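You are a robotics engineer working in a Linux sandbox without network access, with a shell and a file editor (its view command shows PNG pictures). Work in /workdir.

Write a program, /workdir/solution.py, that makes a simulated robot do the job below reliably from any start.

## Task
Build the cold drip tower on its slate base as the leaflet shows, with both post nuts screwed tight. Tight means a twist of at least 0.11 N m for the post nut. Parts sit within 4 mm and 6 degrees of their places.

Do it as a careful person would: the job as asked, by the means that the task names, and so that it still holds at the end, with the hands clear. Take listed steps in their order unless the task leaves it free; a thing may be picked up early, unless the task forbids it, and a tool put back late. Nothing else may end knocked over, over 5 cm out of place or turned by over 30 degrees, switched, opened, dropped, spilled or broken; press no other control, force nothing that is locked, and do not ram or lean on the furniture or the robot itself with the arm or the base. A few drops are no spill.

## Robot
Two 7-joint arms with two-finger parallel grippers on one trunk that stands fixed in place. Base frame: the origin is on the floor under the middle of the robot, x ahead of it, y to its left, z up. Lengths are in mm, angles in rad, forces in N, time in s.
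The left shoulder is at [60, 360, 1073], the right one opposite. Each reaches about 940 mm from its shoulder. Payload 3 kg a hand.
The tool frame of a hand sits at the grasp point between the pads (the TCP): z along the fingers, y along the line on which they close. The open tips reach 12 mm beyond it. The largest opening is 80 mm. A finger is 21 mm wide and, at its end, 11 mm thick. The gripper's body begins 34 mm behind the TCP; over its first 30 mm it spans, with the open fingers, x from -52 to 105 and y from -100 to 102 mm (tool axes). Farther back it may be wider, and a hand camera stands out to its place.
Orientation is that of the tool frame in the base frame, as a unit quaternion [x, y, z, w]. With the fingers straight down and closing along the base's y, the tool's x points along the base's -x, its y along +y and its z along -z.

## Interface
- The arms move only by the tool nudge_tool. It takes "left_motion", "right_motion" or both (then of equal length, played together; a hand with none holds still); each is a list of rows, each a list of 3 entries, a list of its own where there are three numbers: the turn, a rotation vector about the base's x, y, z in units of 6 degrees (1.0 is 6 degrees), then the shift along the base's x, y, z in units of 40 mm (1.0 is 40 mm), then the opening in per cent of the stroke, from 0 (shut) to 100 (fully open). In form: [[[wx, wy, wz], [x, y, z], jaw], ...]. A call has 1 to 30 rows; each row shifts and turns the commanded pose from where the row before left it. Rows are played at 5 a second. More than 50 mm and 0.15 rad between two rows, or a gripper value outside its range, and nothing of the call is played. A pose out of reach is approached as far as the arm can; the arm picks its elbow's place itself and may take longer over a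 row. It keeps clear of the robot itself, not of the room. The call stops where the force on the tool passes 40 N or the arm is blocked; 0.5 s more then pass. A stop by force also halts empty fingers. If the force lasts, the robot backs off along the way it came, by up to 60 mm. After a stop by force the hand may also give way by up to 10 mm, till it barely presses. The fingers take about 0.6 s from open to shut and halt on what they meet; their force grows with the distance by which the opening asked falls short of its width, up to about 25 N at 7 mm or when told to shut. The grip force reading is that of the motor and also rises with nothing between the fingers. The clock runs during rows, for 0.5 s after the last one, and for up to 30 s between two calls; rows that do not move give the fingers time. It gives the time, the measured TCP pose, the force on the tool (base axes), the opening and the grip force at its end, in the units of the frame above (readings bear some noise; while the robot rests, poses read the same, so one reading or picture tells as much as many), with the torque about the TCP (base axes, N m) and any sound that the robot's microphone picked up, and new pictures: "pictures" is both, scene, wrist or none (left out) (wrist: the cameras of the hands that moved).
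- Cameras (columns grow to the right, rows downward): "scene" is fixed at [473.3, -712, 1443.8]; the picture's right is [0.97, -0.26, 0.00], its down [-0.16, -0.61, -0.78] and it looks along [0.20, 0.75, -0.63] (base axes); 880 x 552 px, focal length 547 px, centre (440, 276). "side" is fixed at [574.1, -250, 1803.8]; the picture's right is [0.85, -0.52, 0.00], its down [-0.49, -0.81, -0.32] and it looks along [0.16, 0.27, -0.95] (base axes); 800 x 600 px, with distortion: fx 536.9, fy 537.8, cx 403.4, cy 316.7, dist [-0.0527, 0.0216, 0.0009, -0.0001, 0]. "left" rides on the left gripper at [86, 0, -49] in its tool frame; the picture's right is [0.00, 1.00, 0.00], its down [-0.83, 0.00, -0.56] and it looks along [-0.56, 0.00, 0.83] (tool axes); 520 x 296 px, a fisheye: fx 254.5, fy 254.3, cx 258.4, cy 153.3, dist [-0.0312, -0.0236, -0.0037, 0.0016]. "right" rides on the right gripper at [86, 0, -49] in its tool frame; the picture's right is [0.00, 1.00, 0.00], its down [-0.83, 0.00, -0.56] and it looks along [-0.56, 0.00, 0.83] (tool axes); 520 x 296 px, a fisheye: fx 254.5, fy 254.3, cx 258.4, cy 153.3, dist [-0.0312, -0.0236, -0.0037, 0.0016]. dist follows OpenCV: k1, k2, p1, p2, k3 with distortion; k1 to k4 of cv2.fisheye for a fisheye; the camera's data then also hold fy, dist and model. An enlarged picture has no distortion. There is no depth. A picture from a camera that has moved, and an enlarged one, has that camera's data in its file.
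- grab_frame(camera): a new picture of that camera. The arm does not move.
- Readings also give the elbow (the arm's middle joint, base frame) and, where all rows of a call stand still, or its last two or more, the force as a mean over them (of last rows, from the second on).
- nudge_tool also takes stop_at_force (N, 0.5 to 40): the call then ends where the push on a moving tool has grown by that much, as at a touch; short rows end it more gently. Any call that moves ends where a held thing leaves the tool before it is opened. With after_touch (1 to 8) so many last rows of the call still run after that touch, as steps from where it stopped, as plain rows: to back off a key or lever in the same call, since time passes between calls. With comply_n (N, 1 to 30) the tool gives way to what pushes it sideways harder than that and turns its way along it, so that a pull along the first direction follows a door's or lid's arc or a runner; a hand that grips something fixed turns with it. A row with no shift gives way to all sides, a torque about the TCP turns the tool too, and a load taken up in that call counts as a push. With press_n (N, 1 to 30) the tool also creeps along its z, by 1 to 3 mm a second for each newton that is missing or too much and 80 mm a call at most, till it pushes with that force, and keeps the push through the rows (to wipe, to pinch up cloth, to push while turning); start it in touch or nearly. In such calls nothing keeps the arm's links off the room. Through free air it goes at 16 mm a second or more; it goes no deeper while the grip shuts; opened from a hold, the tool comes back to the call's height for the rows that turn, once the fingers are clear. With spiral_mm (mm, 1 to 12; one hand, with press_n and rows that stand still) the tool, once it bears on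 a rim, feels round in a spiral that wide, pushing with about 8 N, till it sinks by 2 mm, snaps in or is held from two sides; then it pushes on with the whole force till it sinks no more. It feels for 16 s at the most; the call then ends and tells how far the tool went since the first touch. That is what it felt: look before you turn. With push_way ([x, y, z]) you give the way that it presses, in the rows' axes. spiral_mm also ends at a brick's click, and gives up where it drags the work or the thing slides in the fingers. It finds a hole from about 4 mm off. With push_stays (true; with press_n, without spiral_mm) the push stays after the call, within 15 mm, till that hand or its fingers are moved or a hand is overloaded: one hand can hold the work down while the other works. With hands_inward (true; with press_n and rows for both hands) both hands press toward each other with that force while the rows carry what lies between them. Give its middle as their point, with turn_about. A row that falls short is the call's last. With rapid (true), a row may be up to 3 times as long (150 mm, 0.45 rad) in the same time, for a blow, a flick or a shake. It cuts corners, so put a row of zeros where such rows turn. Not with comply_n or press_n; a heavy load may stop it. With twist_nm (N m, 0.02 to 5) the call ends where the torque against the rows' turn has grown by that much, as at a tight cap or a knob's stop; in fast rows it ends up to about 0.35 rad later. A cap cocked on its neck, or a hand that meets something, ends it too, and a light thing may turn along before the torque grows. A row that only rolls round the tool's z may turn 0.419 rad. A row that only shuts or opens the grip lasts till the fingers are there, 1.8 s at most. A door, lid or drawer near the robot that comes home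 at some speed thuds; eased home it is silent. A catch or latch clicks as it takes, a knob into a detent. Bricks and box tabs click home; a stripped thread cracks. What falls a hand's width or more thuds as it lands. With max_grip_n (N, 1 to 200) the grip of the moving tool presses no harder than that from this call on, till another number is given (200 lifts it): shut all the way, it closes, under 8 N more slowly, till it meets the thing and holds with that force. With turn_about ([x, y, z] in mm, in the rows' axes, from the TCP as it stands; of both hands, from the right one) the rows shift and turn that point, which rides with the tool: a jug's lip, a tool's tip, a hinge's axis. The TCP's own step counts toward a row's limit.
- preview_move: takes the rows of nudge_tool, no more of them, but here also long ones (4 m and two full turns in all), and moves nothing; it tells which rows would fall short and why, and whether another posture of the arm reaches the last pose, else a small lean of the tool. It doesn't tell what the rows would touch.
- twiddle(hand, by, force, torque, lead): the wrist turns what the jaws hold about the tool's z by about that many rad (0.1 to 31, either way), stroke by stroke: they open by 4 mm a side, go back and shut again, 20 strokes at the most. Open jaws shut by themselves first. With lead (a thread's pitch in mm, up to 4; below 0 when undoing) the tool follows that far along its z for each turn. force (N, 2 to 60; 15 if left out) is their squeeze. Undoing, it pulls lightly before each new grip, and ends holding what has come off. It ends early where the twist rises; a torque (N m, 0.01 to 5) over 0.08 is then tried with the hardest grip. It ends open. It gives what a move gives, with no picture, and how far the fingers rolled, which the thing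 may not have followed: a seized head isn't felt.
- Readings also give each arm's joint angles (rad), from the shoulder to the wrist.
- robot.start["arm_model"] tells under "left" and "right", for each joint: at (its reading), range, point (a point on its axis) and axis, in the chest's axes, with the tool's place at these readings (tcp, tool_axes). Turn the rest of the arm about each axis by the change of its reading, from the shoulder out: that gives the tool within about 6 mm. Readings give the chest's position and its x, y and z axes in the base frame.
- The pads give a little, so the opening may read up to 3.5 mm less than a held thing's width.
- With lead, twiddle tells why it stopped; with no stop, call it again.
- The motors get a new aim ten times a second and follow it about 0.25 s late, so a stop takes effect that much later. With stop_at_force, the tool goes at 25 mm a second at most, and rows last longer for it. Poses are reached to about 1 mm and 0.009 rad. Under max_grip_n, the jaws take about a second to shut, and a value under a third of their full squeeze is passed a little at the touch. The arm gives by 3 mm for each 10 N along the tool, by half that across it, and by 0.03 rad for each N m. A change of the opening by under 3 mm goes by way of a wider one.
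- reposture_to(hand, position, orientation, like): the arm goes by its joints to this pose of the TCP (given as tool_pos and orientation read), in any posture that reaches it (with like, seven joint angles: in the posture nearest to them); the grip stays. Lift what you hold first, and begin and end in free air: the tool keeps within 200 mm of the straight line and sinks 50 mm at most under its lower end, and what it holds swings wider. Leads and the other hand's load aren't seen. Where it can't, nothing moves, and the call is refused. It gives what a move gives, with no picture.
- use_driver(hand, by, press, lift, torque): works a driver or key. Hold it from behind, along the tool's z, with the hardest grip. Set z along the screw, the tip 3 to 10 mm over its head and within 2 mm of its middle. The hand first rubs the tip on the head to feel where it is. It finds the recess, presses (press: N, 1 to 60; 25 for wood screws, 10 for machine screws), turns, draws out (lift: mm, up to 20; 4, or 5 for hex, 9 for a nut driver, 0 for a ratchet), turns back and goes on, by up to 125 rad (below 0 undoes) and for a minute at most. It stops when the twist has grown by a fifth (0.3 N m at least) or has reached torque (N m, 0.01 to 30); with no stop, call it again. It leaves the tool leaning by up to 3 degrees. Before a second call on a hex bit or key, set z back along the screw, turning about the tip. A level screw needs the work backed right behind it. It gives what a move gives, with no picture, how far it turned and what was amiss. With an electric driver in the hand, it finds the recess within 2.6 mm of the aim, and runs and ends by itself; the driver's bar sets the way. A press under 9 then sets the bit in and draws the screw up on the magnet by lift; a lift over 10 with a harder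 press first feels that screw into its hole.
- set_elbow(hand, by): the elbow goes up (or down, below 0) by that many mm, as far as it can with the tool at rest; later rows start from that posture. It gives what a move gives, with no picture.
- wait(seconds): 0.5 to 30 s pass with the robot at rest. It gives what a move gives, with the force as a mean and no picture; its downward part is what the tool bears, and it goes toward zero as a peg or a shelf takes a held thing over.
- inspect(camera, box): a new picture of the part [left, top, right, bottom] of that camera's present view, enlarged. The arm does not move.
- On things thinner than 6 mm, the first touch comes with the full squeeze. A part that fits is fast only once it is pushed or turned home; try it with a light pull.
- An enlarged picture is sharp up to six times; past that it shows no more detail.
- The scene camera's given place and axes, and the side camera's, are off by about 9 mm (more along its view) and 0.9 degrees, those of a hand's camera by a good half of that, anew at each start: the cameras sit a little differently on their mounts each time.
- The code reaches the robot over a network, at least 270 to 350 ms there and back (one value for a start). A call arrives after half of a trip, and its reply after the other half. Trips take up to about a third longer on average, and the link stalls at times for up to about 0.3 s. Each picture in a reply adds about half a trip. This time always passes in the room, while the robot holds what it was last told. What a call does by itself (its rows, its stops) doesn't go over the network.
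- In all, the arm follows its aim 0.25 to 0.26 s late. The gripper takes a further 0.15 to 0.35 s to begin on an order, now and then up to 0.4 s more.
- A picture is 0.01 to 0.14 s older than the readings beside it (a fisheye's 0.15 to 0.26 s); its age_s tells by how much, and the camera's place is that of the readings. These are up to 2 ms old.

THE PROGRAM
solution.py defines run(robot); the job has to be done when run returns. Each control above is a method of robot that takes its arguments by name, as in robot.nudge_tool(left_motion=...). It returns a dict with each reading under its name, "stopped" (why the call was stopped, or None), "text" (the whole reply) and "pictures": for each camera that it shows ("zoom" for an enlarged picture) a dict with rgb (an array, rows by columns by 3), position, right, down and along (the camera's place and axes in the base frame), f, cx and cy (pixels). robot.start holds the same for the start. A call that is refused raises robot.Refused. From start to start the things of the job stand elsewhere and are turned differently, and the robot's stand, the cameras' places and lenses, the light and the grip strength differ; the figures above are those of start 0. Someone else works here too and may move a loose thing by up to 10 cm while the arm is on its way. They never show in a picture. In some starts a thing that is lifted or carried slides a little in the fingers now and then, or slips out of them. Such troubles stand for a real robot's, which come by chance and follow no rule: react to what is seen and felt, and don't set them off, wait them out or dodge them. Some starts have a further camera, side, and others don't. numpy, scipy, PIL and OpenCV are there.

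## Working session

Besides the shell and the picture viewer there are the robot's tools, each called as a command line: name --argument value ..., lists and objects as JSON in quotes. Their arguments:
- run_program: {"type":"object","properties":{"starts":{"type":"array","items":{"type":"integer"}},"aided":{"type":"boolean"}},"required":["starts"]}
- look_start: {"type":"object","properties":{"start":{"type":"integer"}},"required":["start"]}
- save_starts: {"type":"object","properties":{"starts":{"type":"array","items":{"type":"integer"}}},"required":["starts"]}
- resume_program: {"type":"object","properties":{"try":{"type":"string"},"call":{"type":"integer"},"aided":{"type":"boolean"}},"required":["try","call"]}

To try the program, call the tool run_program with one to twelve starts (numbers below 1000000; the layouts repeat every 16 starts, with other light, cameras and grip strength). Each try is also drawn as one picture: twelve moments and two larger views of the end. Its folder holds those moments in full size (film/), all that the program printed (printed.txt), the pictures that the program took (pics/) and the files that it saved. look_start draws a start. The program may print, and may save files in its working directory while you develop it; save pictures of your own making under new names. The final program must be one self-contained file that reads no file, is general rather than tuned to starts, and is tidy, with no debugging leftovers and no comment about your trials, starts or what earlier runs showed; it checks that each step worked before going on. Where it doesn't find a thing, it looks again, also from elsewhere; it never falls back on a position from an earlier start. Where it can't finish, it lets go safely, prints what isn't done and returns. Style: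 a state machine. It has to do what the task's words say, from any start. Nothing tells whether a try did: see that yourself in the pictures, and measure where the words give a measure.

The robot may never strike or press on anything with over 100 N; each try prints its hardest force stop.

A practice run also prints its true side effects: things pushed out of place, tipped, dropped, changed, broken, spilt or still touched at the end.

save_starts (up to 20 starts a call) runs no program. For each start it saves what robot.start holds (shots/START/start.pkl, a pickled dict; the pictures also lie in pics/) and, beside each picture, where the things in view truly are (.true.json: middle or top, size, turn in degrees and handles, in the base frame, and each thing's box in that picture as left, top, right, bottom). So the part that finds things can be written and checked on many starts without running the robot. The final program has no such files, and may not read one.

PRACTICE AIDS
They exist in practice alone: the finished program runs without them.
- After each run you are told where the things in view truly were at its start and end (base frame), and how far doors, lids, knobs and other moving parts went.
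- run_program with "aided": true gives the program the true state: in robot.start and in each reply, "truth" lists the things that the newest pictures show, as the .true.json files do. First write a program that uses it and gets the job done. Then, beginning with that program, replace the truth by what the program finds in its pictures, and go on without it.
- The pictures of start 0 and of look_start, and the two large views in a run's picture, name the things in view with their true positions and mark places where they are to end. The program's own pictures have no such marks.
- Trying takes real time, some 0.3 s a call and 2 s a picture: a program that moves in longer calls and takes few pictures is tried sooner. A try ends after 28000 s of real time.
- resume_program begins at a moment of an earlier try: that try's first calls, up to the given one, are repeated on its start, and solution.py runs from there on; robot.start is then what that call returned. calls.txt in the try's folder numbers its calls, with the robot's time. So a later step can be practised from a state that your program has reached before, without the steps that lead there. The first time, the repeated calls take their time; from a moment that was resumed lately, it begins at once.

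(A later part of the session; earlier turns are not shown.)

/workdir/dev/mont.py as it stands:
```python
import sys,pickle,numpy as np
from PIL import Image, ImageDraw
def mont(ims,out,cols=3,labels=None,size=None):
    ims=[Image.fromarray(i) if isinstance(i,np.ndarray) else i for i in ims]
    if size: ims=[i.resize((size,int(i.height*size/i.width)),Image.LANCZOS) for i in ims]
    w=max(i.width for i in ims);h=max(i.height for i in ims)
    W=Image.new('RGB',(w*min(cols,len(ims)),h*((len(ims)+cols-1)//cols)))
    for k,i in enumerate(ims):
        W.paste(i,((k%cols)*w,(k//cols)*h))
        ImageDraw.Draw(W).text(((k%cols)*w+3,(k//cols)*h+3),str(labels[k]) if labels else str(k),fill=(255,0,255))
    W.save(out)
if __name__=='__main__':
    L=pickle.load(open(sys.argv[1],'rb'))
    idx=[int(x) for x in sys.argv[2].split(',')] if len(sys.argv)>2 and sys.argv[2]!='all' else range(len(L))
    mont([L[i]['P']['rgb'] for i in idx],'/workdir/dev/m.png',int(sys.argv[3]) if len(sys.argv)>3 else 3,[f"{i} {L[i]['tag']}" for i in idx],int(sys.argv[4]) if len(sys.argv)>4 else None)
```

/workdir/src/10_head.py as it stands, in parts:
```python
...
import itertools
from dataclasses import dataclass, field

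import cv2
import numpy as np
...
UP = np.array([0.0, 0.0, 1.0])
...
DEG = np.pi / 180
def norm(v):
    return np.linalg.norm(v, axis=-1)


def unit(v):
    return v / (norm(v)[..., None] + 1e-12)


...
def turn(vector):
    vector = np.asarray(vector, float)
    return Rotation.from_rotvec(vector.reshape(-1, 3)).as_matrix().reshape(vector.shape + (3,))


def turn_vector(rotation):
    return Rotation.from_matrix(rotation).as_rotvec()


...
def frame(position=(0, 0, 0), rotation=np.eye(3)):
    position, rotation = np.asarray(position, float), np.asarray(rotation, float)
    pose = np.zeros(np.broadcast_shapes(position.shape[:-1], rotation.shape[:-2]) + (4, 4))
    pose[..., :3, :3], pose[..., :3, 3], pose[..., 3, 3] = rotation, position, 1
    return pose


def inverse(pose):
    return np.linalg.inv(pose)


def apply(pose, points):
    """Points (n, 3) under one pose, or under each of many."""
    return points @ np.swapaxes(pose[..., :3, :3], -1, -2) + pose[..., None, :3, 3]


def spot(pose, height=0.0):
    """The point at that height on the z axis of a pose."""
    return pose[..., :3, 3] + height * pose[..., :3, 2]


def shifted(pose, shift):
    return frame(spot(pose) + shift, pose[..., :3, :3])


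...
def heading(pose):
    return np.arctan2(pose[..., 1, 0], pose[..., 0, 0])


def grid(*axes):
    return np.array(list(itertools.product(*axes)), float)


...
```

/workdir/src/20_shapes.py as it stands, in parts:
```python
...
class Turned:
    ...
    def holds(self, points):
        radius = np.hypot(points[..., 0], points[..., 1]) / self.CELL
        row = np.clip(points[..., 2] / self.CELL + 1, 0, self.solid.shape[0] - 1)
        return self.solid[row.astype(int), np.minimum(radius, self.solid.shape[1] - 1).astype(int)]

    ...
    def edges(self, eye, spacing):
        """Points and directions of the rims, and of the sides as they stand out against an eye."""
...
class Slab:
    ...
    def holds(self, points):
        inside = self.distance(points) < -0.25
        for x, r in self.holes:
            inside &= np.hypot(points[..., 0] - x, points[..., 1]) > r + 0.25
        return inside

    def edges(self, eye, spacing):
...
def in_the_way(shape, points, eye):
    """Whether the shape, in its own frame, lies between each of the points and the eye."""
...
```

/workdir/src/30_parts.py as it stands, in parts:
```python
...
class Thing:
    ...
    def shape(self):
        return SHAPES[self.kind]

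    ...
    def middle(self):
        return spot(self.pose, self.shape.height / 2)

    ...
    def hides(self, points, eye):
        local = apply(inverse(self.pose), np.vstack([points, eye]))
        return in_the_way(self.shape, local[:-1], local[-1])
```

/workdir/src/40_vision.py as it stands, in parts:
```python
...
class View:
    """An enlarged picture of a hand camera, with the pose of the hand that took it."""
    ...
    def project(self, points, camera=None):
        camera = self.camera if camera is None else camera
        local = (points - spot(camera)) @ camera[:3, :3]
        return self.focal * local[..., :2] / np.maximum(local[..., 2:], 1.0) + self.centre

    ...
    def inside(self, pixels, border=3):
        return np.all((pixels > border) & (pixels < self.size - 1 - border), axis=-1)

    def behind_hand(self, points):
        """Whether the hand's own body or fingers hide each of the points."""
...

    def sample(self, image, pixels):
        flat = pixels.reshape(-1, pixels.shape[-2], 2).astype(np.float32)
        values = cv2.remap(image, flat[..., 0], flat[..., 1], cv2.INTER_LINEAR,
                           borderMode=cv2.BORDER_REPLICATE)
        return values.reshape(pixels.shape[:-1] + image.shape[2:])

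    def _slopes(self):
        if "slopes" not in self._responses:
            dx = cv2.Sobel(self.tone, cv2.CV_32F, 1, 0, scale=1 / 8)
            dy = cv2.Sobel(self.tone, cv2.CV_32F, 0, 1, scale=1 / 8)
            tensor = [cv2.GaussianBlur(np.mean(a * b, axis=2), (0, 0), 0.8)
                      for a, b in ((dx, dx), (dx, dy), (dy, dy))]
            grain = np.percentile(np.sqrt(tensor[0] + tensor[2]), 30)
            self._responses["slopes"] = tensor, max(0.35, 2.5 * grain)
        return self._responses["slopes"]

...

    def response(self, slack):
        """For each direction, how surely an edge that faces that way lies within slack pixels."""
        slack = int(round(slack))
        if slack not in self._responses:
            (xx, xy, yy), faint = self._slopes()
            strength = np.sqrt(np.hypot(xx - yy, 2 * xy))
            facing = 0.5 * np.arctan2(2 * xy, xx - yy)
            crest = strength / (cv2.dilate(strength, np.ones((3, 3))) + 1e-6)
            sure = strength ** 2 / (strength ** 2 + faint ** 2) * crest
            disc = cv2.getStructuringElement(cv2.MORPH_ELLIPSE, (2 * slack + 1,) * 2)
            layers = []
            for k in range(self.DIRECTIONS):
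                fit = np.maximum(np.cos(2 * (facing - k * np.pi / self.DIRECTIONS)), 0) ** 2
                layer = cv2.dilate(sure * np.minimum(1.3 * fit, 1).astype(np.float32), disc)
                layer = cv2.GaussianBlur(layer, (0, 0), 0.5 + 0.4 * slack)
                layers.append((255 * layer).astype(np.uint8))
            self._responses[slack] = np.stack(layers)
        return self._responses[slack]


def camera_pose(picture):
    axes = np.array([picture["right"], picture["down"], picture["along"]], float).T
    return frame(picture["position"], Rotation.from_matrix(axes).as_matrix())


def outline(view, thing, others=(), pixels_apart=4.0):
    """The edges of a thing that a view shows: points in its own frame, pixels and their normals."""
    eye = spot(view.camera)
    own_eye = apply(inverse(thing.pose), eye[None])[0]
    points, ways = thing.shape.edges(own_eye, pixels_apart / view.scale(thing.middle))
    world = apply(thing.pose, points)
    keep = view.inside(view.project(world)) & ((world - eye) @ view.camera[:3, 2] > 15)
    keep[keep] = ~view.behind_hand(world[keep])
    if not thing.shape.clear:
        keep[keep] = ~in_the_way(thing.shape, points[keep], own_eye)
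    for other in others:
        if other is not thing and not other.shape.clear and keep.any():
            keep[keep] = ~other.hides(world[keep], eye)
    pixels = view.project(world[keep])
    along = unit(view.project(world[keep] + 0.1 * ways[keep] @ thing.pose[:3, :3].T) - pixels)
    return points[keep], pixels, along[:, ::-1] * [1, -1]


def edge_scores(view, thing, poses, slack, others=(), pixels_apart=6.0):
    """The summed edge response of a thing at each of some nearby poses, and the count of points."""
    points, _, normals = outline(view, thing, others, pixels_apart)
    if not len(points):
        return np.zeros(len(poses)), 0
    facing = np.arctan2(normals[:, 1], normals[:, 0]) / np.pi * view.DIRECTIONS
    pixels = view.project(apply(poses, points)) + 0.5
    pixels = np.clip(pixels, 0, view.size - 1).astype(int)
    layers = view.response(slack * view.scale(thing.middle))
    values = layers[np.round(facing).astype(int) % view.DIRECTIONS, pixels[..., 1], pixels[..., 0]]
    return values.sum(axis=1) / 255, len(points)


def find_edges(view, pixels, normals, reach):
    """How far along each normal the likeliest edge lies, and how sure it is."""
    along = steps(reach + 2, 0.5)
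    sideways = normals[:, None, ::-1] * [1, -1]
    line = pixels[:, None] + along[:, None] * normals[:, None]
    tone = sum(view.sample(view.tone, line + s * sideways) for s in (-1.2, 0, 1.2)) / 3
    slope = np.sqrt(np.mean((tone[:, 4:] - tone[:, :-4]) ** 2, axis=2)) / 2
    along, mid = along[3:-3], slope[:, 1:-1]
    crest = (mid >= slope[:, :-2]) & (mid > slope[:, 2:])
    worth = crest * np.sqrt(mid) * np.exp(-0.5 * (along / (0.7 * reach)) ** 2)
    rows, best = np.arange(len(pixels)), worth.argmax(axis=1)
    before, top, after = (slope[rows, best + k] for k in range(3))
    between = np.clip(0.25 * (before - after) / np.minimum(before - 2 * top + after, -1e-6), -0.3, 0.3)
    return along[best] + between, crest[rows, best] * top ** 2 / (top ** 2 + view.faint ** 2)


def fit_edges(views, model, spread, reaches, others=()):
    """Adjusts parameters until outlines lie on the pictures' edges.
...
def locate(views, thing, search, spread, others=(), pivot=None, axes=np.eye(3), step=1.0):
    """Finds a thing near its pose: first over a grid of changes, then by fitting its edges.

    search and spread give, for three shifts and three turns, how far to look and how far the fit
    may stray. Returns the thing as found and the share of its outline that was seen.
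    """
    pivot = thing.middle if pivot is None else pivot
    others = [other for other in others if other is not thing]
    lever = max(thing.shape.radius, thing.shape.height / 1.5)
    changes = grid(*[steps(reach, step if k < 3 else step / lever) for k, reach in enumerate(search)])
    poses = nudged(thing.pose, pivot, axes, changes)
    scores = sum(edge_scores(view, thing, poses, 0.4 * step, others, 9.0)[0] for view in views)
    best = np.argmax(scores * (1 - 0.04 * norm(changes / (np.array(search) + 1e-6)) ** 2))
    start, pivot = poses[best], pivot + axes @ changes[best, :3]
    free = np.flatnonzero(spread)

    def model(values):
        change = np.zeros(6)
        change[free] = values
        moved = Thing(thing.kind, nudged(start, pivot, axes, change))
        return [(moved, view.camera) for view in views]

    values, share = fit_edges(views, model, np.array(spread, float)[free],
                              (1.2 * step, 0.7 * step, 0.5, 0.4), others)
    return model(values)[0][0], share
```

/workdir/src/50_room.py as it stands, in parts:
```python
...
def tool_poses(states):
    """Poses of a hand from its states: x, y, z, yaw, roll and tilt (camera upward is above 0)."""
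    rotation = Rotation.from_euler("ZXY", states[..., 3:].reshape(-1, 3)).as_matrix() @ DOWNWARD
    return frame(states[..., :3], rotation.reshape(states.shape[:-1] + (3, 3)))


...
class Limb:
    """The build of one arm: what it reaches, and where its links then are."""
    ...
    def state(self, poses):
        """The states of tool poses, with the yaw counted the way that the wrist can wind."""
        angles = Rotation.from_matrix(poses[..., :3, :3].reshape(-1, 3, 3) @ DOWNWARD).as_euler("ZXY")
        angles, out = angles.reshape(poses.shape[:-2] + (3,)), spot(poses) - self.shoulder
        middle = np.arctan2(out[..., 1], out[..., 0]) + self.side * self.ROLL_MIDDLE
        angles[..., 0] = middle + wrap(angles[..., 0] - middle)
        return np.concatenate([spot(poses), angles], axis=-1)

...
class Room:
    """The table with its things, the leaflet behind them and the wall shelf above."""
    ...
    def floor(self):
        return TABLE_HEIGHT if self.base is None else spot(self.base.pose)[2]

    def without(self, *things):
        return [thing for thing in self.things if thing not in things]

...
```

```bash
cd /workdir; python3 - <<'EOF'
p='src/40_vision.py'; s=open(p).read()
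s=s.replace('''        camera = self.camera if camera is None else camera
        local = (points - spot(camera)) @ camera[:3, :3]
''','''        local = apply(inverse(self.camera if camera is None else camera), points)
''')
old=s[s.index('def outline('):s.index('def edge_scores(')]
new='''def outline(view, thing, others=(), pixels_apart=4.0, whole=False):
    """The edges of a thing that a view shows: points in its own frame, pixels and their normals.

    With whole, they include those that lie outside the picture or behind the hand.
    """
    eye = spot(view.camera)
    own_eye = apply(inverse(thing.pose), eye[None])[0]
    points, ways = thing.shape.edges(own_eye, pixels_apart / view.scale(thing.middle))
    world = apply(thing.pose, points)
    keep = (world - eye) @ view.camera[:3, 2] > 15
    if not whole:
        keep &= view.inside(view.project(world))
        keep[keep] = ~view.behind_hand(world[keep])
    if not thing.shape.clear:
        keep[keep] = ~in_the_way(thing.shape, points[keep], own_eye)
    for other in others:
        if other is not thing and not other.shape.clear and keep.any():
            keep[keep] = ~other.hides(world[keep], eye)
    pixels = view.project(world[keep])
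    along = unit(view.project(world[keep] + 0.1 * ways[keep] @ thing.pose[:3, :3].T) - pixels)
    return points[keep], pixels, along[:, ::-1] * [1, -1]


'''
s=s.replace(old,new)
old=s[s.index('def edge_scores('):s.index('def find_edges(')]
new='''def edge_scores(view, thing, poses, slack, others=(), pixels_apart=9.0, whole=False):
    """The summed edge response of a thing at each of some nearby poses, and the points counted."""
    points, _, normals = outline(view, thing, others, pixels_apart, whole)
    facing = np.round(np.arctan2(normals[:, 1], normals[:, 0]) / np.pi * view.DIRECTIONS).astype(int)
    pixels = np.clip(view.project(apply(poses, points)) + 0.5, 0, view.size - 1).astype(int)
    shown = view.open[pixels[..., 1], pixels[..., 0]] | (not whole)
    layers = view.response(slack * view.scale(thing.middle))
    values = layers[facing % view.DIRECTIONS, pixels[..., 1], pixels[..., 0]] * shown
    return values.sum(axis=1) / 255, shown.sum(axis=1)


def sightings(views, thing, places, slack):
    """How much of a thing's outline the views show with its middle over each of many places."""
    total, count = np.zeros(len(places)), np.zeros(len(places))
    shifts = np.column_stack([places - thing.middle[:2], np.zeros(len(places))])
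    tiles = np.floor((places - places.min(axis=0)) / 112)
    for tile in np.unique(tiles, axis=0):
        some = np.all(tiles == tile, axis=1)
        there = Thing(thing.kind, shifted(thing.pose, shifts[some].mean(axis=0)))
        for view in views:
            scale = view.scale(there.middle)
            if view.inside(view.project(there.middle[None]), -56 * scale)[0]:
                apart = scale * np.clip(thing.shape.radius / 4, 4, 9)
                sums = edge_scores(view, there, shifted(thing.pose, shifts[some]), slack, (), apart, True)
                total[some] += sums[0]
                count[some] += sums[1]
    return total / (count + 12)


def peaks(places, scores, count, apart=15.0):
    """The indices of the best places that lie apart from each other."""
    best, scores = [], scores.copy()
    while len(best) < count and scores.max() > 0:
        best.append(scores.argmax())
        scores[norm(places - places[best[-1]]) < apart] = 0
    return best


'''
s=s.replace(old,new)
s=s.replace('edge_scores(view, thing, poses, 0.4 * step, others, 9.0)','edge_scores(view, thing, poses, 0.4 * step, others)')
s=s.replace('''    def sample(self, image, pixels):''','''    @cached_property
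    def open(self):
        """The pixels that look past the hand, without the picture's border."""
        cells = grid(np.arange(0, self.size[1], 4), np.arange(0, self.size[0], 4))[:, ::-1] + 1.5
        rays = np.column_stack([(cells - self.centre) / self.focal, np.ones(len(cells))])
        free = ~self.behind_hand(apply(self.camera, 400 * rays)).reshape(-1, (self.size[0] + 3) // 4)
        free = cv2.erode(free.astype(np.uint8), np.ones((3, 3)), borderValue=0)
        return cv2.resize(free, tuple(self.size), interpolation=cv2.INTER_NEAREST) > 0

    def sample(self, image, pixels):''')
old=s[s.index('    def _slopes(self):'):s.index('    def response(')]
new='''    @cached_property
    def slopes(self):
        """The products xx, xy and yy of the slopes of tone."""
        dx = cv2.Sobel(self.tone, cv2.CV_32F, 1, 0, scale=1 / 8)
        dy = cv2.Sobel(self.tone, cv2.CV_32F, 0, 1, scale=1 / 8)
        return [cv2.GaussianBlur(np.mean(a * b, axis=2), (0, 0), 0.8)
                for a, b in ((dx, dx), (dx, dy), (dy, dy))]

    @cached_property
    def faint(self):
        """The least slope of tone that counts as an edge in this picture."""
        return max(0.35, 2.5 * np.percentile(np.sqrt(self.slopes[0] + self.slopes[2]), 30))

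'''
s=s.replace(old,new)
s=s.replace("            (xx, xy, yy), faint = self._slopes()\n","            xx, xy, yy = self.slopes\n").replace("(strength ** 2 + faint ** 2)","(strength ** 2 + self.faint ** 2)")
s+='''

def calibrate(views, base):
    """Finds the base's pose and how the cameras of the views truly sit; returns how well that fits."""
    mounts = list({id(view.mount): view.mount for view in views}.values())
    which = [[mount is view.mount for mount in mounts].index(True) for view in views]
    spread = np.array([12, 12, 4, 0.05] + [5, 5, 5, 0.012, 0.012, 0.012, 0.004] * len(mounts))

    def unpack(values):
        pose = frame(spot(base.pose) + values[:3], turn(values[3] * UP) @ base.pose[:3, :3])
        return pose, [frame(v[:3], turn(v[3:6]) / [1 + v[6], 1 + v[6], 1]) for v in values[4:].reshape(-1, 7)]

    def model(values):
        pose, errors = unpack(values + first)
        return [(Thing("base", pose), view.stated @ errors[k]) for view, k in zip(views, which)]

    marks = grid([-POST_X, 0, POST_X], [-30, 30], [base.shape.height])
    loose = [3, 3, 6, 0.02, 0.02, 0.02]
    seen = [view.project(apply(locate([view], base, [22, 22, 0, 0, 0, 0], loose, step=2)[0].pose, marks))
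            for view in views]

    def misses(values):
        return np.concatenate([(view.project(apply(thing.pose, marks), camera) - pixels).ravel() / 3
                               for view, (thing, camera), pixels in zip(views, model(values), seen)]
                              + [values / spread])

    first = np.zeros(len(spread))
    first = least_squares(misses, first, x_scale=spread, loss="soft_l1").x
    values, share = fit_edges(views, model, spread, (2.0, 1.2, 0.8, 0.6))
    base.pose, errors = unpack(values + first)
    for mount, error in zip(mounts, errors):
        mount[:] = error
    return share
'''
open(p,'w').write(s)
p='src/10_head.py'; s=open(p).read()
s=s.replace('from dataclasses import dataclass, field\n','from dataclasses import dataclass\nfrom functools import cached_property\n')
open(p,'w').write(s)
EOF
cat > src/60_arm.py <<'EOF'


# ----------------------------------------------------------------------------------------- arms

FULL_OPENING = 80.0


class Trouble(Exception):
    """Something did not go as meant."""


class Arm:
    """One arm with its hand, its camera and what it holds."""

    def __init__(self, robot, name, room):
        self.robot, self.name, self.room = robot, name, room
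        start = robot.start
        self.limb = Limb(np.add(start["chest position"], start["arm_model"][name]["point"][0]))
        self.held = self.grip = None
        self.read(start)
        self.aim, self.opening = self.tool, FULL_OPENING
        self.lens = start["pictures"][name]
        self.eye = inverse(self.tool) @ camera_pose(self.lens)
        self.mount = np.eye(4)
        self.rest = tool_poses(np.array([400, 480 * self.limb.side, 1080, 0, 0, 0]))

    def read(self, reply):
        rotation = Rotation.from_quat(reply[self.name + "_orientation"]).as_matrix()
        self.tool = frame(reply[self.name + "_tool_pos"], rotation)
        self.gap = reply[self.name + "_finger_gap"]
        self.force = np.array(reply[self.name + "_wrist_force"])
        if self.held:
            self.held.pose = self.tool @ self.grip

    def hold(self, thing):
        """Notes that a thing, at its present pose, is in the fingers."""
        self.held, self.grip = thing, inverse(self.tool) @ thing.pose

    @property
    def load(self):
        if self.held:
            balls = self.held.shape.balls()
            return np.column_stack([apply(self.grip, balls[:, :3]), balls[:, 3]])
        return None

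    def clearance(self, poses, without=()):
        things = self.room.without(self.held, *without)
        return self.room.clearance(self.limb, poses, max(self.gap, self.opening), things, self.load)

    def play(self, poses, **options):
        """Moves the hand through poses, one to a row; returns the last reply."""
        for first in range(0, len(poses), 30):
            rows = []
            for pose in poses[first:first + 30]:
                spin = turn_vector(pose[:3, :3] @ self.aim[:3, :3].T) / (6 * DEG)
                shift = (spot(pose) - spot(self.aim)) / 40
                rows.append([spin.tolist(), shift.tolist(), 100 * self.opening / FULL_OPENING])
                self.aim = pose
            reply = self.robot.nudge_tool(**{self.name + "_motion": rows}, **options)
            self.read(reply)
            if reply["stopped"] or "press_n" in options or norm(spot(self.tool) - spot(self.aim)) > 12:
                self.aim = self.tool
                break
        return reply

    def glide(self, states, last=3.0):
        """Moves from the present aim through states, slowing at each; the last row is that long."""
        rows = []
        for k, (a, b) in enumerate(zip(states, states[1:])):
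            length = max(norm(b[:3] - a[:3]), 270 * norm(b[3:] - a[3:]))
            ending = last if k == len(states) - 2 else 5.0
            count = int(np.ceil(max(1, length * np.pi / 2 / 38, np.pi / 2 * np.sqrt(length / ending))))
            rows += [a + (b - a) * (1 - np.cos(np.pi * (n + 1) / count)) / 2 for n in range(count)]
        goal = tool_poses(states[-1])
        stopped = self.play(tool_poses(np.array(rows)))["stopped"]
        if stopped or norm(spot(self.tool) - spot(goal)) > 12:
            raise Trouble(f"the {self.name} arm was held up: {stopped or 'it fell short'}")

    def go(self, pose, last=3.0):
        """Moves straight to a pose."""
        self.glide(self.limb.state(np.array([self.aim, pose])), last)

    def route(self, pose):
        start, goal = self.limb.state(np.array([self.aim, pose]))
        gap = max(self.gap, self.opening)
        return self.room.route(self.limb, start, goal, gap, self.room.without(self.held), self.load)

    def travel(self, pose, last=3.0):
        """Moves to a pose round whatever is in the way."""
        states = self.route(pose)
        if states is None:
            raise Trouble(f"the {self.name} arm finds no clear way")
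        self.glide(states, last)

    def feel(self, shift, force, step=2.0):
        """Moves by a shift in short rows until the hand meets that force; tells whether it did."""
        count = int(np.ceil(norm(shift) / step))
        poses = shifted(self.aim, np.outer(np.arange(1, count + 1) / count, shift))
        return bool(self.play(poses, stop_at_force=force)["stopped"])

    def set_jaws(self, opening):
        self.opening = min(opening, FULL_OPENING)
        self.play(np.array([self.aim]))

    def look(self, points):
        """An enlarged picture that takes in some points."""
        local = apply(inverse(self.tool @ self.eye @ self.mount), points)
        slant = np.minimum(np.arctan2(norm(local[:, :2]), local[:, 2]), 1.2)
        spread = slant * np.polyval([*self.lens["dist"][::-1], 1], slant ** 2)
        pixels = unit(local[:, :2]) * spread[:, None] * self.lens["f"] + [self.lens["cx"], self.lens["cy"]]
        size = np.array(self.lens["rgb"].shape[1::-1])
        low, high = np.clip(pixels.min(axis=0), 0, size - 40), np.clip(pixels.max(axis=0), 40, size)
        return self.look_at_box([*low, *np.maximum(high, low + 40)])

    def look_at_box(self, box):
        reply = self.robot.inspect(camera=self.name, box=[int(edge) for edge in box])
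        return View(reply["pictures"]["zoom"], self.mount, self.tool, self.gap)

    def viewpoints(self, point, distance, yaws, tilts):
        """Tool poses from which the camera has a point in the part of its view clear of the fingers."""
        poses = tool_poses(grid([0], [0], [0], yaws, [0], tilts))
        sight = apply(self.eye, distance * np.array([[0, -np.sin(9 * DEG), np.cos(9 * DEG)]]))
        return shifted(poses, point - apply(poses, sight)[:, 0])


def box_around(point, reach):
    return point + grid(*[[-r, r] for r in np.broadcast_to(reach, 3)])
EOF
cat > dev/build.py <<'EOF'
import sys,glob
src=''.join(open(f).read() for f in sorted(glob.glob('/workdir/src/*.py')))
for extra in sys.argv[1:]: src+='\n\n'+open(extra).read()
open('/workdir/solution.py','w').write(src); compile(src,'solution.py','exec'); print(len(src.splitlines()),'lines')
EOF
cat > dev/hooks.py <<'EOF'
import pickle, time, os
np.set_printoptions(precision=1, suppress=True, linewidth=200)
LOG = []; TAG = {'tag': ''}
_look = Arm.look_at_box
def _logged(self, box):
    v = _look(self, box)
    LOG.append(dict(tag=TAG['tag'], arm=self.name, f=v.focal, c=v.centre + .5, stated=v.stated, mount=v.mount, tool=v.tool, gap=v.gap,
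                    things=[(t.kind, t.pose.copy()) for t in self.room.things], held=self.room.things.index(self.held) if self.held else None,
                    png=cv2.imencode('.png', v.rgb)[1].tobytes()))
    v.index = len(LOG) - 1
    return v
Arm.look_at_box = _logged
def save_log():
    pickle.dump(LOG, open('log.pkl', 'wb'))
EOF
cat > dev/e2.py <<'EOF'
def run(robot):
    try: main(robot)
    finally: save_log()
def main(robot):
    room=Room(); arms=[Arm(robot,n,room) for n in('left','right')]
    for a in arms: a.go(a.rest)
    views=[]; TAG['tag']='survey'
    for a in arms:
        for y in(440,260,80):
            a.go(tool_poses(np.array([600,a.limb.side*y-40,1050,0,0,0])))
            for x in(610,830):
                views.append(a.look(box_around(np.array([x,a.limb.side*y-40,770]),[120,150,0])))
        a.go(a.rest)
    t0=time.process_time()
    places=grid(np.arange(560,800,5),np.arange(-300,300,5))
    best=(0,None)
    for h in(90,):
        b=Thing('base',frame([0,0,748],turn(UP*h*DEG)))
        sc=sightings(views,b,places,6); k=sc.argmax()
        if sc[k]>best[0]: best=(sc[k],Thing('base',frame([*places[k],748],b.pose[:3,:3])))
    print('base',best[0],spot(best[1].pose),[round(sc[i],2) for i in peaks(places,sc,4)],time.process_time()-t0)
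    base=room.base=best[1]; room.things.append(base)
    TAG['tag']='cal'; cal=[]
    top=spot(base.pose,30)
    for a in arms:
        s=-a.limb.side
        for yaw,tilt,d in((-65,0,240),(0,-18,260),(0,0,330),(80,0,240),(165,10,240),(165,34,240)):
            p=a.viewpoints(top,d,[s*yaw*DEG],[tilt*DEG])[0]
            c,l=a.clearance(p[None]); 
            if c[0]<20: print('skip',a.name,yaw,tilt,spot(p),c,l); continue
            a.go(p); cal.append(a.look(box_around(top,[50,100,0])))
        a.go(a.rest)
    t0=time.process_time()
    share=calibrate(cal,base)
    print('cal',round(share,2),spot(base.pose).round(2).tolist(),round(heading(base.pose)/DEG,2),time.process_time()-t0)
    for a in arms: print(a.name,spot(a.mount),turn_vector(a.mount[:3,:3])/DEG,round(100/norm(a.mount[:3,0])-100,2))
    print('clock',robot.wait(seconds=.5)['clock'])
EOF
python3 dev/build.py dev/hooks.py dev/e2.py
cat > dev/vis.py <<'EOF'
import glob,pickle,sys,time,json
for f in sorted(glob.glob('/workdir/src/*.py')): exec(compile(open(f).read(),f,'exec'))
sys.path.insert(0,'/workdir/dev')
from mont import mont
np.set_printoptions(precision=2,suppress=True,linewidth=170)
def mkview(l,mount=None):
    if 'png' in l:
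        s=l['stated']; P=dict(rgb=cv2.imdecode(np.frombuffer(l['png'],np.uint8),1),f=l['f'],cx=l['c'][0],cy=l['c'][1],position=s[:3,3],right=s[:3,0],down=s[:3,1],along=s[:3,2])
        return View(P,l['mount'] if mount is None else mount,l['tool'],l['gap'])
    h=l['tag'].split('@')[1]; st=l['st']
    tool=frame(st[h+'_tool_pos'],Rotation.from_quat(st[h+'_orientation']).as_matrix())
    return View(l['P'],np.eye(4) if mount is None else mount,tool,st[h+'_finger_gap'])
def draw(view,things,others=(),z=1,gamma=0.8,apart=5):
    im=cv2.resize((255*(view.rgb/255.)**gamma).astype(np.uint8),None,fx=z,fy=z,interpolation=cv2.INTER_CUBIC)
    for t in things:
        for u in outline(view,t,others,apart)[1]:
            u=np.round((u+0.5)*z-0.5).astype(int); im[u[1]:u[1]+(1 if z>1 else 2),u[0]:u[0]+2]=(0,255,0)
    return im
KIND={'dark post':'dark post','pale post':'pale post','tower shelf':'shelf','amber carafe':'carafe','carafe funnel':'funnel','brew glass':'glass','coffee basket':'basket','copper spreader':'spreader','blue water tank':'tank','tank lid':'lid','drip needle':'needle','post nut':'nut'}
Y0={0:10,1:60,2:-40,3:10,4:10,5:-40,6:-90,7:10,8:-140,9:-40,10:-40,11:-90,12:60,13:-40,14:10,15:-40}
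def truth(s):
    T={}
    for f in glob.glob(f'/workdir/shots/{s%16}/pics/*.true.json'):
        d=json.load(open(f)); d=d.get('things',d) if isinstance(d,dict) else d
        for t in d: T[(t['name'],tuple(t['centre']))]=t
    return [Thing(KIND[t['name']],frame([*t['centre'][:2],t['foot_top_z'][0]],turn(UP*np.pi/2))) for t in T.values()]
EOF
python3 - <<'EOF'
exec(open('/workdir/dev/vis.py').read())
L=pickle.load(open('/workdir/runs/005_start0/log.pkl','rb'))
M={'right':np.eye(4),'left':np.eye(4)}
V=[mkview(l,M[h]) for h in M for l in L if l['tag']=='base@'+h]
b=Thing('base',frame([660,20,748],turn(UP*np.pi/2))); t0=time.time()
print(calibrate(V,b),spot(b.pose),time.time()-t0,[spot(m) for m in M.values()])
places=grid(np.arange(560,800,5),np.arange(-300,300,5)); t0=time.time(); sc=sightings(V[:3],b,places,6); print(places[sc.argmax()],sc.max(),time.time()-t0)
EOF
```

```text
925 lines
0.98219347 [664.75   9.13 748.26] 3.409562826156616 [array([-2.46, -8.11, -5.85]), array([-1.06, -2.98, -1.28])]
[665.  10.] 0.9445732196224215 2.9649603366851807
```

run_program --starts '[0,1,2,3,4,5,6,7]'

```text
start 0: the program ran to its end; ended at 127 s after 51 calls; force stops 0; side effects: none; picture: runs/009_start0/film.png
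truly, at the start (base frame, mm): dark post middle [825.0, 335.0, 831.0], turned -90.0 degrees; pale post middle [745.0, 335.0, 819.0], turned -90.0 degrees; tower shelf middle [825.0, 135.0, 763.0], turned -90.0 degrees; dark post middle [825.0, -315.0, 831.0], turned -90.0 degrees; pale post middle [745.0, -315.0, 819.0], turned -90.0 degrees; tower shelf middle [825.0, -115.0, 763.0], turned -90.0 degrees; amber carafe middle [588.0, 195.0, 787.0], turned 41.0 degrees; carafe funnel middle [541.0, 32.0, 756.0], turned 147.0 degrees; brew glass middle [580.0, 347.0, 783.0], turned -55.0 degrees; coffee basket middle [689.0, 366.0, 772.0], turned 171.0 degrees; copper spreader middle [665.0, -293.0, 759.0], turned 70.0 degrees; blue water tank middle [710.0, -155.0, 793.0], turned -90.0 degrees; tank lid middle [571.0, -304.0, 757.0], turned 64.0 degrees; drip needle middle [605.0, -231.0, 799.0], turned -90.0 degrees; post nut middle [870.0, 404.0, 750.0], turned 98.0 degrees; post nut middle [890.0, -345.0, 758.0], turned 50.0 degrees
truly, at the end (base frame, mm): dark post middle [825.0, 335.0, 831.0], turned -90.0 degrees; pale post middle [745.0, 335.0, 819.0], turned -90.0 degrees; tower shelf middle [825.0, 135.0, 763.0], turned -90.0 degrees; dark post middle [825.0, -315.0, 831.0], turned -90.0 degrees; pale post middle [745.0, -315.0, 819.0], turned -90.0 degrees; tower shelf middle [825.0, -115.0, 763.0], turned -90.0 degrees; amber carafe middle [588.0, 195.0, 787.0], turned 41.0 degrees; carafe funnel middle [541.0, 32.0, 756.0], turned 147.0 degrees; brew glass middle [580.0, 347.0, 783.0], turned -55.0 degrees; coffee basket middle [689.0, 366.0, 772.0], turned 171.0 degrees; copper spreader middle [665.0, -293.0, 759.0], turned 70.0 degrees; blue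 water tank middle [710.0, -155.0, 793.0], turned -90.0 degrees; tank lid middle [571.0, -304.0, 757.0], turned 64.0 degrees; drip needle middle [605.0, -231.0, 799.0], turned -90.0 degrees; post nut middle [870.0, 404.0, 750.0], turned 98.0 degrees; post nut middle [890.0, -345.0, 758.0], turned 50.0 degrees
base 0.936285650623886 [670.  10. 748.] [np.float64(0.94), np.float64(0.62), np.float64(0.62), np.float64(0.59)] 5.81592992
cal 0.93 [664.73, 9.14, 748.43] 89.97 4.020592056
left [-0.5 -2.9 -0.4] [-0.   0.2 -0.1] -0.31
right [-3.4 -7.7 -6.8] [ 0.   0.6 -0.2] -0.08
clock 126.6

start 1: the program ran to its end; ended at 128 s after 51 calls; force stops 0; side effects: none; picture: runs/009_start1/film.png
truly, at the start (base frame, mm): dark post middle [825.0, 385.0, 831.0], turned -90.0 degrees; pale post middle [745.0, 385.0, 819.0], turned -90.0 degrees; tower shelf middle [825.0, 185.0, 763.0], turned -90.0 degrees; dark post middle [825.0, -265.0, 831.0], turned -90.0 degrees; pale post middle [745.0, -265.0, 819.0], turned -90.0 degrees; tower shelf middle [825.0, -65.0, 763.0], turned -90.0 degrees; amber carafe middle [539.0, 173.0, 787.0], turned -139.0 degrees; carafe funnel middle [597.0, 363.0, 756.0], turned -21.0 degrees; brew glass middle [546.0, 35.0, 783.0], turned -148.0 degrees; coffee basket middle [908.0, 322.0, 772.0], turned 137.0 degrees; copper spreader middle [686.0, -265.0, 759.0], turned -64.0 degrees; blue water tank middle [710.0, -105.0, 793.0], turned -90.0 degrees; tank lid middle [542.0, -208.0, 757.0], turned -73.0 degrees; drip needle middle [605.0, -181.0, 799.0], turned -90.0 degrees; post nut middle [716.0, 286.0, 758.0], turned -129.0 degrees; post nut middle [619.0, -264.0, 758.0], turned -90.0 degrees
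truly, at the end (base frame, mm): dark post middle [825.0, 385.0, 831.0], turned -90.0 degrees; pale post middle [745.0, 385.0, 819.0], turned -90.0 degrees; tower shelf middle [825.0, 185.0, 763.0], turned -90.0 degrees; dark post middle [825.0, -265.0, 831.0], turned -90.0 degrees; pale post middle [745.0, -265.0, 819.0], turned -90.0 degrees; tower shelf middle [825.0, -65.0, 763.0], turned -90.0 degrees; amber carafe middle [539.0, 173.0, 787.0], turned -139.0 degrees; carafe funnel middle [597.0, 363.0, 756.0], turned -21.0 degrees; brew glass middle [546.0, 35.0, 783.0], turned -148.0 degrees; coffee basket middle [908.0, 322.0, 772.0], turned 137.0 degrees; copper spreader middle [686.0, -265.0, 759.0], turned -64.0 degrees; blue water tank middle [710.0, -105.0, 793.0], turned -90.0 degrees; tank lid middle [542.0, -208.0, 757.0], turned -73.0 degrees; drip needle middle [605.0, -181.0, 799.0], turned -90.0 degrees; post nut middle [716.0, 286.0, 758.0], turned -129.0 degrees; post nut middle [619.0, -264.0, 758.0], turned -90.0 degrees
base 0.9522065886873482 [665.  60. 748.] [np.float64(0.95), np.float64(0.64), np.float64(0.61), np.float64(0.61)] 6.003169905
cal 0.98 [664.61, 59.74, 748.32] 90.34 4.6557888510000005
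left [-4.5 -0.9  4.3] [-0.   0.8 -0.1] -0.27
right [-2.8  0.8  0.6] [ 0.1  0.4 -0.3] -0.21
clock 128.1

start 2: the program ran to its end; ended at 131 s after 51 calls; force stops 0; side effects: none; picture: runs/009_start2/film.png
truly, at the start (base frame, mm): dark post middle [825.0, 285.0, 831.0], turned -90.0 degrees; pale post middle [745.0, 285.0, 819.0], turned -90.0 degrees; tower shelf middle [825.0, 85.0, 763.0], turned -90.0 degrees; dark post middle [825.0, -365.0, 831.0], turned -90.0 degrees; pale post middle [745.0, -365.0, 819.0], turned -90.0 degrees; tower shelf middle [825.0, -165.0, 763.0], turned -90.0 degrees; amber carafe middle [611.0, 124.0, 787.0], turned 102.0 degrees; carafe funnel middle [561.0, 269.0, 756.0], turned -58.0 degrees; brew glass middle [910.0, -87.0, 783.0], turned 87.0 degrees; coffee basket middle [720.0, 198.0, 772.0], turned -178.0 degrees; copper spreader middle [606.0, -366.0, 759.0], turned -92.0 degrees; blue water tank middle [554.0, -124.0, 793.0], turned -173.0 degrees; tank lid middle [701.0, -292.0, 757.0], turned 158.0 degrees; drip needle middle [605.0, -281.0, 799.0], turned -90.0 degrees; post nut middle [653.0, 336.0, 758.0], turned 50.0 degrees; post nut middle [534.0, -222.0, 758.0], turned 146.0 degrees
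truly, at the end (base frame, mm): dark post middle [825.0, 285.0, 831.0], turned -90.0 degrees; pale post middle [745.0, 285.0, 819.0], turned -90.0 degrees; tower shelf middle [825.0, 85.0, 763.0], turned -90.0 degrees; dark post middle [825.0, -365.0, 831.0], turned -90.0 degrees; pale post middle [745.0, -365.0, 819.0], turned -90.0 degrees; tower shelf middle [825.0, -165.0, 763.0], turned -90.0 degrees; amber carafe middle [611.0, 124.0, 787.0], turned 102.0 degrees; carafe funnel middle [561.0, 269.0, 756.0], turned -58.0 degrees; brew glass middle [910.0, -87.0, 783.0], turned 87.0 degrees; coffee basket middle [720.0, 198.0, 772.0], turned -178.0 degrees; copper spreader middle [606.0, -366.0, 759.0], turned -92.0 degrees; blue water tank middle [554.0, -124.0, 793.0], turned -173.0 degrees; tank lid middle [701.0, -292.0, 757.0], turned 158.0 degrees; drip needle middle [605.0, -281.0, 799.0], turned -90.0 degrees; post nut middle [653.0, 336.0, 758.0], turned 50.0 degrees; post nut middle [534.0, -222.0, 758.0], turned 146.0 degrees
base 0.9343500363108207 [665. -40. 748.] [np.float64(0.93), np.float64(0.65), np.float64(0.64), np.float64(0.6)] 5.904669717999999
cal 0.97 [665.37, -39.89, 748.66] 90.26 4.272083586000001
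left [ 3.  -0.2 -1.8] [ 0.3  0.  -0. ] -0.2
right [2.2 3.7 0.2] [ 0.6  0.2 -0.4] -0.29
clock 131.1

start 3: the program ran to its end; ended at 129 s after 51 calls; force stops 0; side effects: none; picture: runs/009_start3/film.png
truly, at the start (base frame, mm): dark post middle [825.0, 335.0, 831.0], turned -90.0 degrees; pale post middle [745.0, 335.0, 819.0], turned -90.0 degrees; tower shelf middle [825.0, 135.0, 763.0], turned -90.0 degrees; dark post middle [825.0, -315.0, 831.0], turned -90.0 degrees; pale post middle [745.0, -315.0, 819.0], turned -90.0 degrees; tower shelf middle [825.0, -115.0, 763.0], turned -90.0 degrees; amber carafe middle [635.0, 187.0, 787.0], turned 169.0 degrees; carafe funnel middle [574.0, 362.0, 756.0], turned -73.0 degrees; brew glass middle [710.0, 175.0, 783.0], turned -90.0 degrees; coffee basket middle [674.0, 275.0, 772.0], turned -180.0 degrees; copper spreader middle [746.0, -234.0, 759.0], turned 81.0 degrees; blue water tank middle [897.0, -307.0, 793.0], turned 94.0 degrees; tank lid middle [564.0, -45.0, 757.0], turned 91.0 degrees; drip needle middle [605.0, -231.0, 799.0], turned -90.0 degrees; post nut middle [668.0, 375.0, 758.0], turned 110.0 degrees; post nut middle [537.0, -163.0, 758.0], turned 178.0 degrees
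truly, at the end (base frame, mm): dark post middle [825.0, 335.0, 831.0], turned -90.0 degrees; pale post middle [745.0, 335.0, 819.0], turned -90.0 degrees; tower shelf middle [825.0, 135.0, 763.0], turned -90.0 degrees; dark post middle [825.0, -315.0, 831.0], turned -90.0 degrees; pale post middle [745.0, -315.0, 819.0], turned -90.0 degrees; tower shelf middle [825.0, -115.0, 763.0], turned -90.0 degrees; amber carafe middle [635.0, 187.0, 787.0], turned 169.0 degrees; carafe funnel middle [574.0, 362.0, 756.0], turned -73.0 degrees; brew glass middle [710.0, 175.0, 783.0], turned -90.0 degrees; coffee basket middle [674.0, 275.0, 772.0], turned -180.0 degrees; copper spreader middle [746.0, -234.0, 759.0], turned 81.0 degrees; blue water tank middle [897.0, -307.0, 793.0], turned 94.0 degrees; tank lid middle [564.0, -45.0, 757.0], turned 91.0 degrees; drip needle middle [605.0, -231.0, 799.0], turned -90.0 degrees; post nut middle [668.0, 375.0, 758.0], turned 110.0 degrees; post nut middle [537.0, -163.0, 758.0], turned 178.0 degrees
base 0.9302005221351998 [665.   5. 748.] [np.float64(0.93), np.float64(0.65), np.float64(0.61), np.float64(0.6)] 6.162200316
cal 0.98 [664.73, 9.58, 748.29] 89.93 4.197573333999999
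left [ 0.8 -0.4  0.2] [ 0.   0.  -0.2] -0.18
right [ 3.8  1.4 -4.6] [-0.2  0.2  0.3] -0.28
clock 128.8

start 4: the program ran to its end; ended at 132 s after 51 calls; force stops 0; side effects: none; picture: runs/009_start4/film.png
truly, at the start (base frame, mm): dark post middle [825.0, 335.0, 831.0], turned -90.0 degrees; pale post middle [745.0, 335.0, 819.0], turned -90.0 degrees; tower shelf middle [825.0, 135.0, 763.0], turned -90.0 degrees; dark post middle [825.0, -315.0, 831.0], turned -90.0 degrees; pale post middle [745.0, -315.0, 819.0], turned -90.0 degrees; tower shelf middle [825.0, -115.0, 763.0], turned -90.0 degrees; amber carafe middle [554.0, 60.0, 787.0], turned -94.0 degrees; carafe funnel middle [565.0, 304.0, 756.0], turned 64.0 degrees; brew glass middle [636.0, 172.0, 783.0], turned 66.0 degrees; coffee basket middle [831.0, 402.0, 769.0], turned 85.0 degrees; copper spreader middle [680.0, -274.0, 759.0], turned 2.0 degrees; blue water tank middle [574.0, -293.0, 793.0], turned 104.0 degrees; tank lid middle [558.0, -170.0, 757.0], turned -161.0 degrees; drip needle middle [605.0, -231.0, 799.0], turned -90.0 degrees; post nut middle [699.0, 239.0, 758.0], turned 62.0 degrees; post nut middle [703.0, -354.0, 758.0], turned -27.0 degrees
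truly, at the end (base frame, mm): dark post middle [825.0, 335.0, 831.0], turned -90.0 degrees; pale post middle [745.0, 335.0, 819.0], turned -90.0 degrees; tower shelf middle [825.0, 135.0, 763.0], turned -90.0 degrees; dark post middle [825.0, -315.0, 831.0], turned -90.0 degrees; pale post middle [745.0, -315.0, 819.0], turned -90.0 degrees; tower shelf middle [825.0, -115.0, 763.0], turned -90.0 degrees; amber carafe middle [554.0, 60.0, 787.0], turned -94.0 degrees; carafe funnel middle [565.0, 304.0, 756.0], turned 64.0 degrees; brew glass middle [636.0, 172.0, 783.0], turned 66.0 degrees; coffee basket middle [831.0, 402.0, 769.0], turned 85.0 degrees; copper spreader middle [680.0, -274.0, 759.0], turned 2.0 degrees; blue water tank middle [574.0, -293.0, 793.0], turned 104.0 degrees; tank lid middle [558.0, -170.0, 757.0], turned -161.0 degrees; drip needle middle [605.0, -231.0, 799.0], turned -90.0 degrees; post nut middle [699.0, 239.0, 758.0], turned 62.0 degrees; post nut middle [703.0, -354.0, 758.0], turned -27.0 degrees
base 0.8226592077753291 [660.  10. 748.] [np.float64(0.82), np.float64(0.65), np.float64(0.59), np.float64(0.59)] 6.035816806
cal 0.68 [665.36, 9.47, 748.38] 89.91 2.8913699069999996
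left [2.6 7.8 2.5] [-0.2 -1.1 -0.2] 0.01
right [ 3.3  1.5 -5.2] [0.2 0.  0.1] -0.34
clock 131.2

start 5: the program ran to its end; ended at 133 s after 51 calls; force stops 0; side effects: none; picture: runs/009_start5/film.png
truly, at the start (base frame, mm): dark post middle [825.0, 285.0, 831.0], turned -90.0 degrees; pale post middle [745.0, 285.0, 819.0], turned -90.0 degrees; tower shelf middle [825.0, 85.0, 763.0], turned -90.0 degrees; dark post middle [825.0, -365.0, 831.0], turned -90.0 degrees; pale post middle [745.0, -365.0, 819.0], turned -90.0 degrees; tower shelf middle [825.0, -165.0, 763.0], turned -90.0 degrees; amber carafe middle [630.0, 178.0, 787.0], turned -60.0 degrees; carafe funnel middle [749.0, 197.0, 756.0], turned 81.0 degrees; brew glass middle [909.0, 272.0, 783.0], turned -131.0 degrees; coffee basket middle [539.0, -53.0, 772.0], turned -22.0 degrees; copper spreader middle [669.0, -385.0, 759.0], turned -123.0 degrees; blue water tank middle [742.0, -249.0, 793.0], turned -120.0 degrees; tank lid middle [591.0, -212.0, 757.0], turned 115.0 degrees; drip needle middle [605.0, -281.0, 799.0], turned -90.0 degrees; post nut middle [608.0, 268.0, 758.0], turned -55.0 degrees; post nut middle [831.0, -418.0, 758.0], turned 147.0 degrees
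truly, at the end (base frame, mm): dark post middle [825.0, 285.0, 831.0], turned -90.0 degrees; pale post middle [745.0, 285.0, 819.0], turned -90.0 degrees; tower shelf middle [825.0, 85.0, 763.0], turned -90.0 degrees; dark post middle [825.0, -365.0, 831.0], turned -90.0 degrees; pale post middle [745.0, -365.0, 819.0], turned -90.0 degrees; tower shelf middle [825.0, -165.0, 763.0], turned -90.0 degrees; amber carafe middle [630.0, 178.0, 787.0], turned -60.0 degrees; carafe funnel middle [749.0, 197.0, 756.0], turned 81.0 degrees; brew glass middle [909.0, 272.0, 783.0], turned -131.0 degrees; coffee basket middle [539.0, -53.0, 772.0], turned -22.0 degrees; copper spreader middle [669.0, -385.0, 759.0], turned -123.0 degrees; blue water tank middle [742.0, -249.0, 793.0], turned -120.0 degrees; tank lid middle [591.0, -212.0, 757.0], turned 115.0 degrees; drip needle middle [605.0, -281.0, 799.0], turned -90.0 degrees; post nut middle [608.0, 268.0, 758.0], turned -55.0 degrees; post nut middle [831.0, -418.0, 758.0], turned 147.0 degrees
base 0.9334113190730838 [670. -35. 748.] [np.float64(0.93), np.float64(0.67), np.float64(0.63), np.float64(0.6)] 6.094795465
cal 0.97 [664.75, -39.47, 748.28] 90.09 4.639435552
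left [-4.2 -5.6  4.4] [ 0.2 -0.4 -0.3] -0.27
right [ 3.5 -2.8  2.7] [ 0.6 -0.5 -0.1] -0.28
clock 132.7

start 6: the program ran to its end; ended at 128 s after 51 calls; force stops 0; side effects: none; picture: runs/009_start6/film.png
truly, at the start (base frame, mm): dark post middle [825.0, 235.0, 831.0], turned -90.0 degrees; pale post middle [745.0, 235.0, 819.0], turned -90.0 degrees; tower shelf middle [825.0, 35.0, 763.0], turned -90.0 degrees; dark post middle [825.0, -415.0, 831.0], turned -90.0 degrees; pale post middle [745.0, -415.0, 819.0], turned -90.0 degrees; tower shelf middle [825.0, -215.0, 763.0], turned -90.0 degrees; amber carafe middle [582.0, 282.0, 787.0], turned 90.0 degrees; carafe funnel middle [572.0, 165.0, 756.0], turned -57.0 degrees; brew glass middle [800.0, 184.0, 783.0], turned -175.0 degrees; coffee basket middle [682.0, 112.0, 772.0], turned 168.0 degrees; copper spreader middle [542.0, -381.0, 759.0], turned -41.0 degrees; blue water tank middle [753.0, -245.0, 793.0], turned -177.0 degrees; tank lid middle [543.0, -238.0, 757.0], turned -95.0 degrees; drip needle middle [605.0, -331.0, 799.0], turned -90.0 degrees; post nut middle [877.0, 213.0, 758.0], turned -27.0 degrees; post nut middle [910.0, -347.0, 758.0], turned 172.0 degrees
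truly, at the end (base frame, mm): dark post middle [825.0, 235.0, 831.0], turned -90.0 degrees; pale post middle [745.0, 235.0, 819.0], turned -90.0 degrees; tower shelf middle [825.0, 35.0, 763.0], turned -90.0 degrees; dark post middle [825.0, -415.0, 831.0], turned -90.0 degrees; pale post middle [745.0, -415.0, 819.0], turned -90.0 degrees; tower shelf middle [825.0, -215.0, 763.0], turned -90.0 degrees; amber carafe middle [582.0, 282.0, 787.0], turned 90.0 degrees; carafe funnel middle [572.0, 165.0, 756.0], turned -57.0 degrees; brew glass middle [800.0, 184.0, 783.0], turned -175.0 degrees; coffee basket middle [682.0, 112.0, 772.0], turned 168.0 degrees; copper spreader middle [542.0, -381.0, 759.0], turned -41.0 degrees; blue water tank middle [753.0, -245.0, 793.0], turned -177.0 degrees; tank lid middle [543.0, -238.0, 757.0], turned -95.0 degrees; drip needle middle [605.0, -331.0, 799.0], turned -90.0 degrees; post nut middle [877.0, 213.0, 758.0], turned -27.0 degrees; post nut middle [910.0, -347.0, 758.0], turned 172.0 degrees
base 0.9443288917777055 [665. -85. 748.] [np.float64(0.94), np.float64(0.62), np.float64(0.61), np.float64(0.57)] 6.05787442
cal 0.75 [665.33, -89.72, 748.59] 89.99 4.367293442000001
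left [ 3.7  0.2 -4.3] [ 0.  -1.   0.1] -0.24
right [ 0.5 -0.4  8.4] [-0.  -0.8  0.1] -0.39
clock 127.6

start 7: the program ran to its end; ended at 127 s after 51 calls; force stops 0; side effects: none; picture: runs/009_start7/film.png
truly, at the start (base frame, mm): dark post middle [825.0, 335.0, 831.0], turned -90.0 degrees; pale post middle [745.0, 335.0, 819.0], turned -90.0 degrees; tower shelf middle [825.0, 135.0, 763.0], turned -90.0 degrees; dark post middle [825.0, -315.0, 831.0], turned -90.0 degrees; pale post middle [745.0, -315.0, 819.0], turned -90.0 degrees; tower shelf middle [825.0, -115.0, 763.0], turned -90.0 degrees; amber carafe middle [726.0, 261.0, 787.0], turned -41.0 degrees; carafe funnel middle [588.0, 306.0, 756.0], turned 140.0 degrees; brew glass middle [710.0, 175.0, 783.0], turned -90.0 degrees; coffee basket middle [903.0, 116.0, 772.0], turned 77.0 degrees; copper spreader middle [912.0, -285.0, 759.0], turned 34.0 degrees; blue water tank middle [563.0, -88.0, 793.0], turned -170.0 degrees; tank lid middle [570.0, -293.0, 757.0], turned 11.0 degrees; drip needle middle [605.0, -231.0, 799.0], turned -90.0 degrees; post nut middle [605.0, 409.0, 753.0], turned -156.0 degrees; post nut middle [632.0, -147.0, 758.0], turned -14.0 degrees
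truly, at the end (base frame, mm): dark post middle [825.0, 335.0, 831.0], turned -90.0 degrees; pale post middle [745.0, 335.0, 819.0], turned -90.0 degrees; tower shelf middle [825.0, 135.0, 763.0], turned -90.0 degrees; dark post middle [825.0, -315.0, 831.0], turned -90.0 degrees; pale post middle [745.0, -315.0, 819.0], turned -90.0 degrees; tower shelf middle [825.0, -115.0, 763.0], turned -90.0 degrees; amber carafe middle [726.0, 261.0, 787.0], turned -41.0 degrees; carafe funnel middle [588.0, 306.0, 756.0], turned 140.0 degrees; brew glass middle [710.0, 175.0, 783.0], turned -90.0 degrees; coffee basket middle [903.0, 116.0, 772.0], turned 77.0 degrees; copper spreader middle [912.0, -285.0, 759.0], turned 34.0 degrees; blue water tank middle [563.0, -88.0, 793.0], turned -170.0 degrees; tank lid middle [570.0, -293.0, 757.0], turned 11.0 degrees; drip needle middle [605.0, -231.0, 799.0], turned -90.0 degrees; post nut middle [605.0, 409.0, 753.0], turned -156.0 degrees; post nut middle [632.0, -147.0, 758.0], turned -14.0 degrees
base 0.932792427315754 [665.  10. 748.] [np.float64(0.93), np.float64(0.64), np.float64(0.6), np.float64(0.6)] 6.131408366
cal 0.97 [664.37, 9.36, 748.63] 90.0 4.223592182999999
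left [ 0.9 -4.5 -2.3] [-0.3  0.   0.4] -0.0
right [ 2.2 -0.1 10.1] [-0.2 -0.6 -0.1] -0.12
clock 126.9
```

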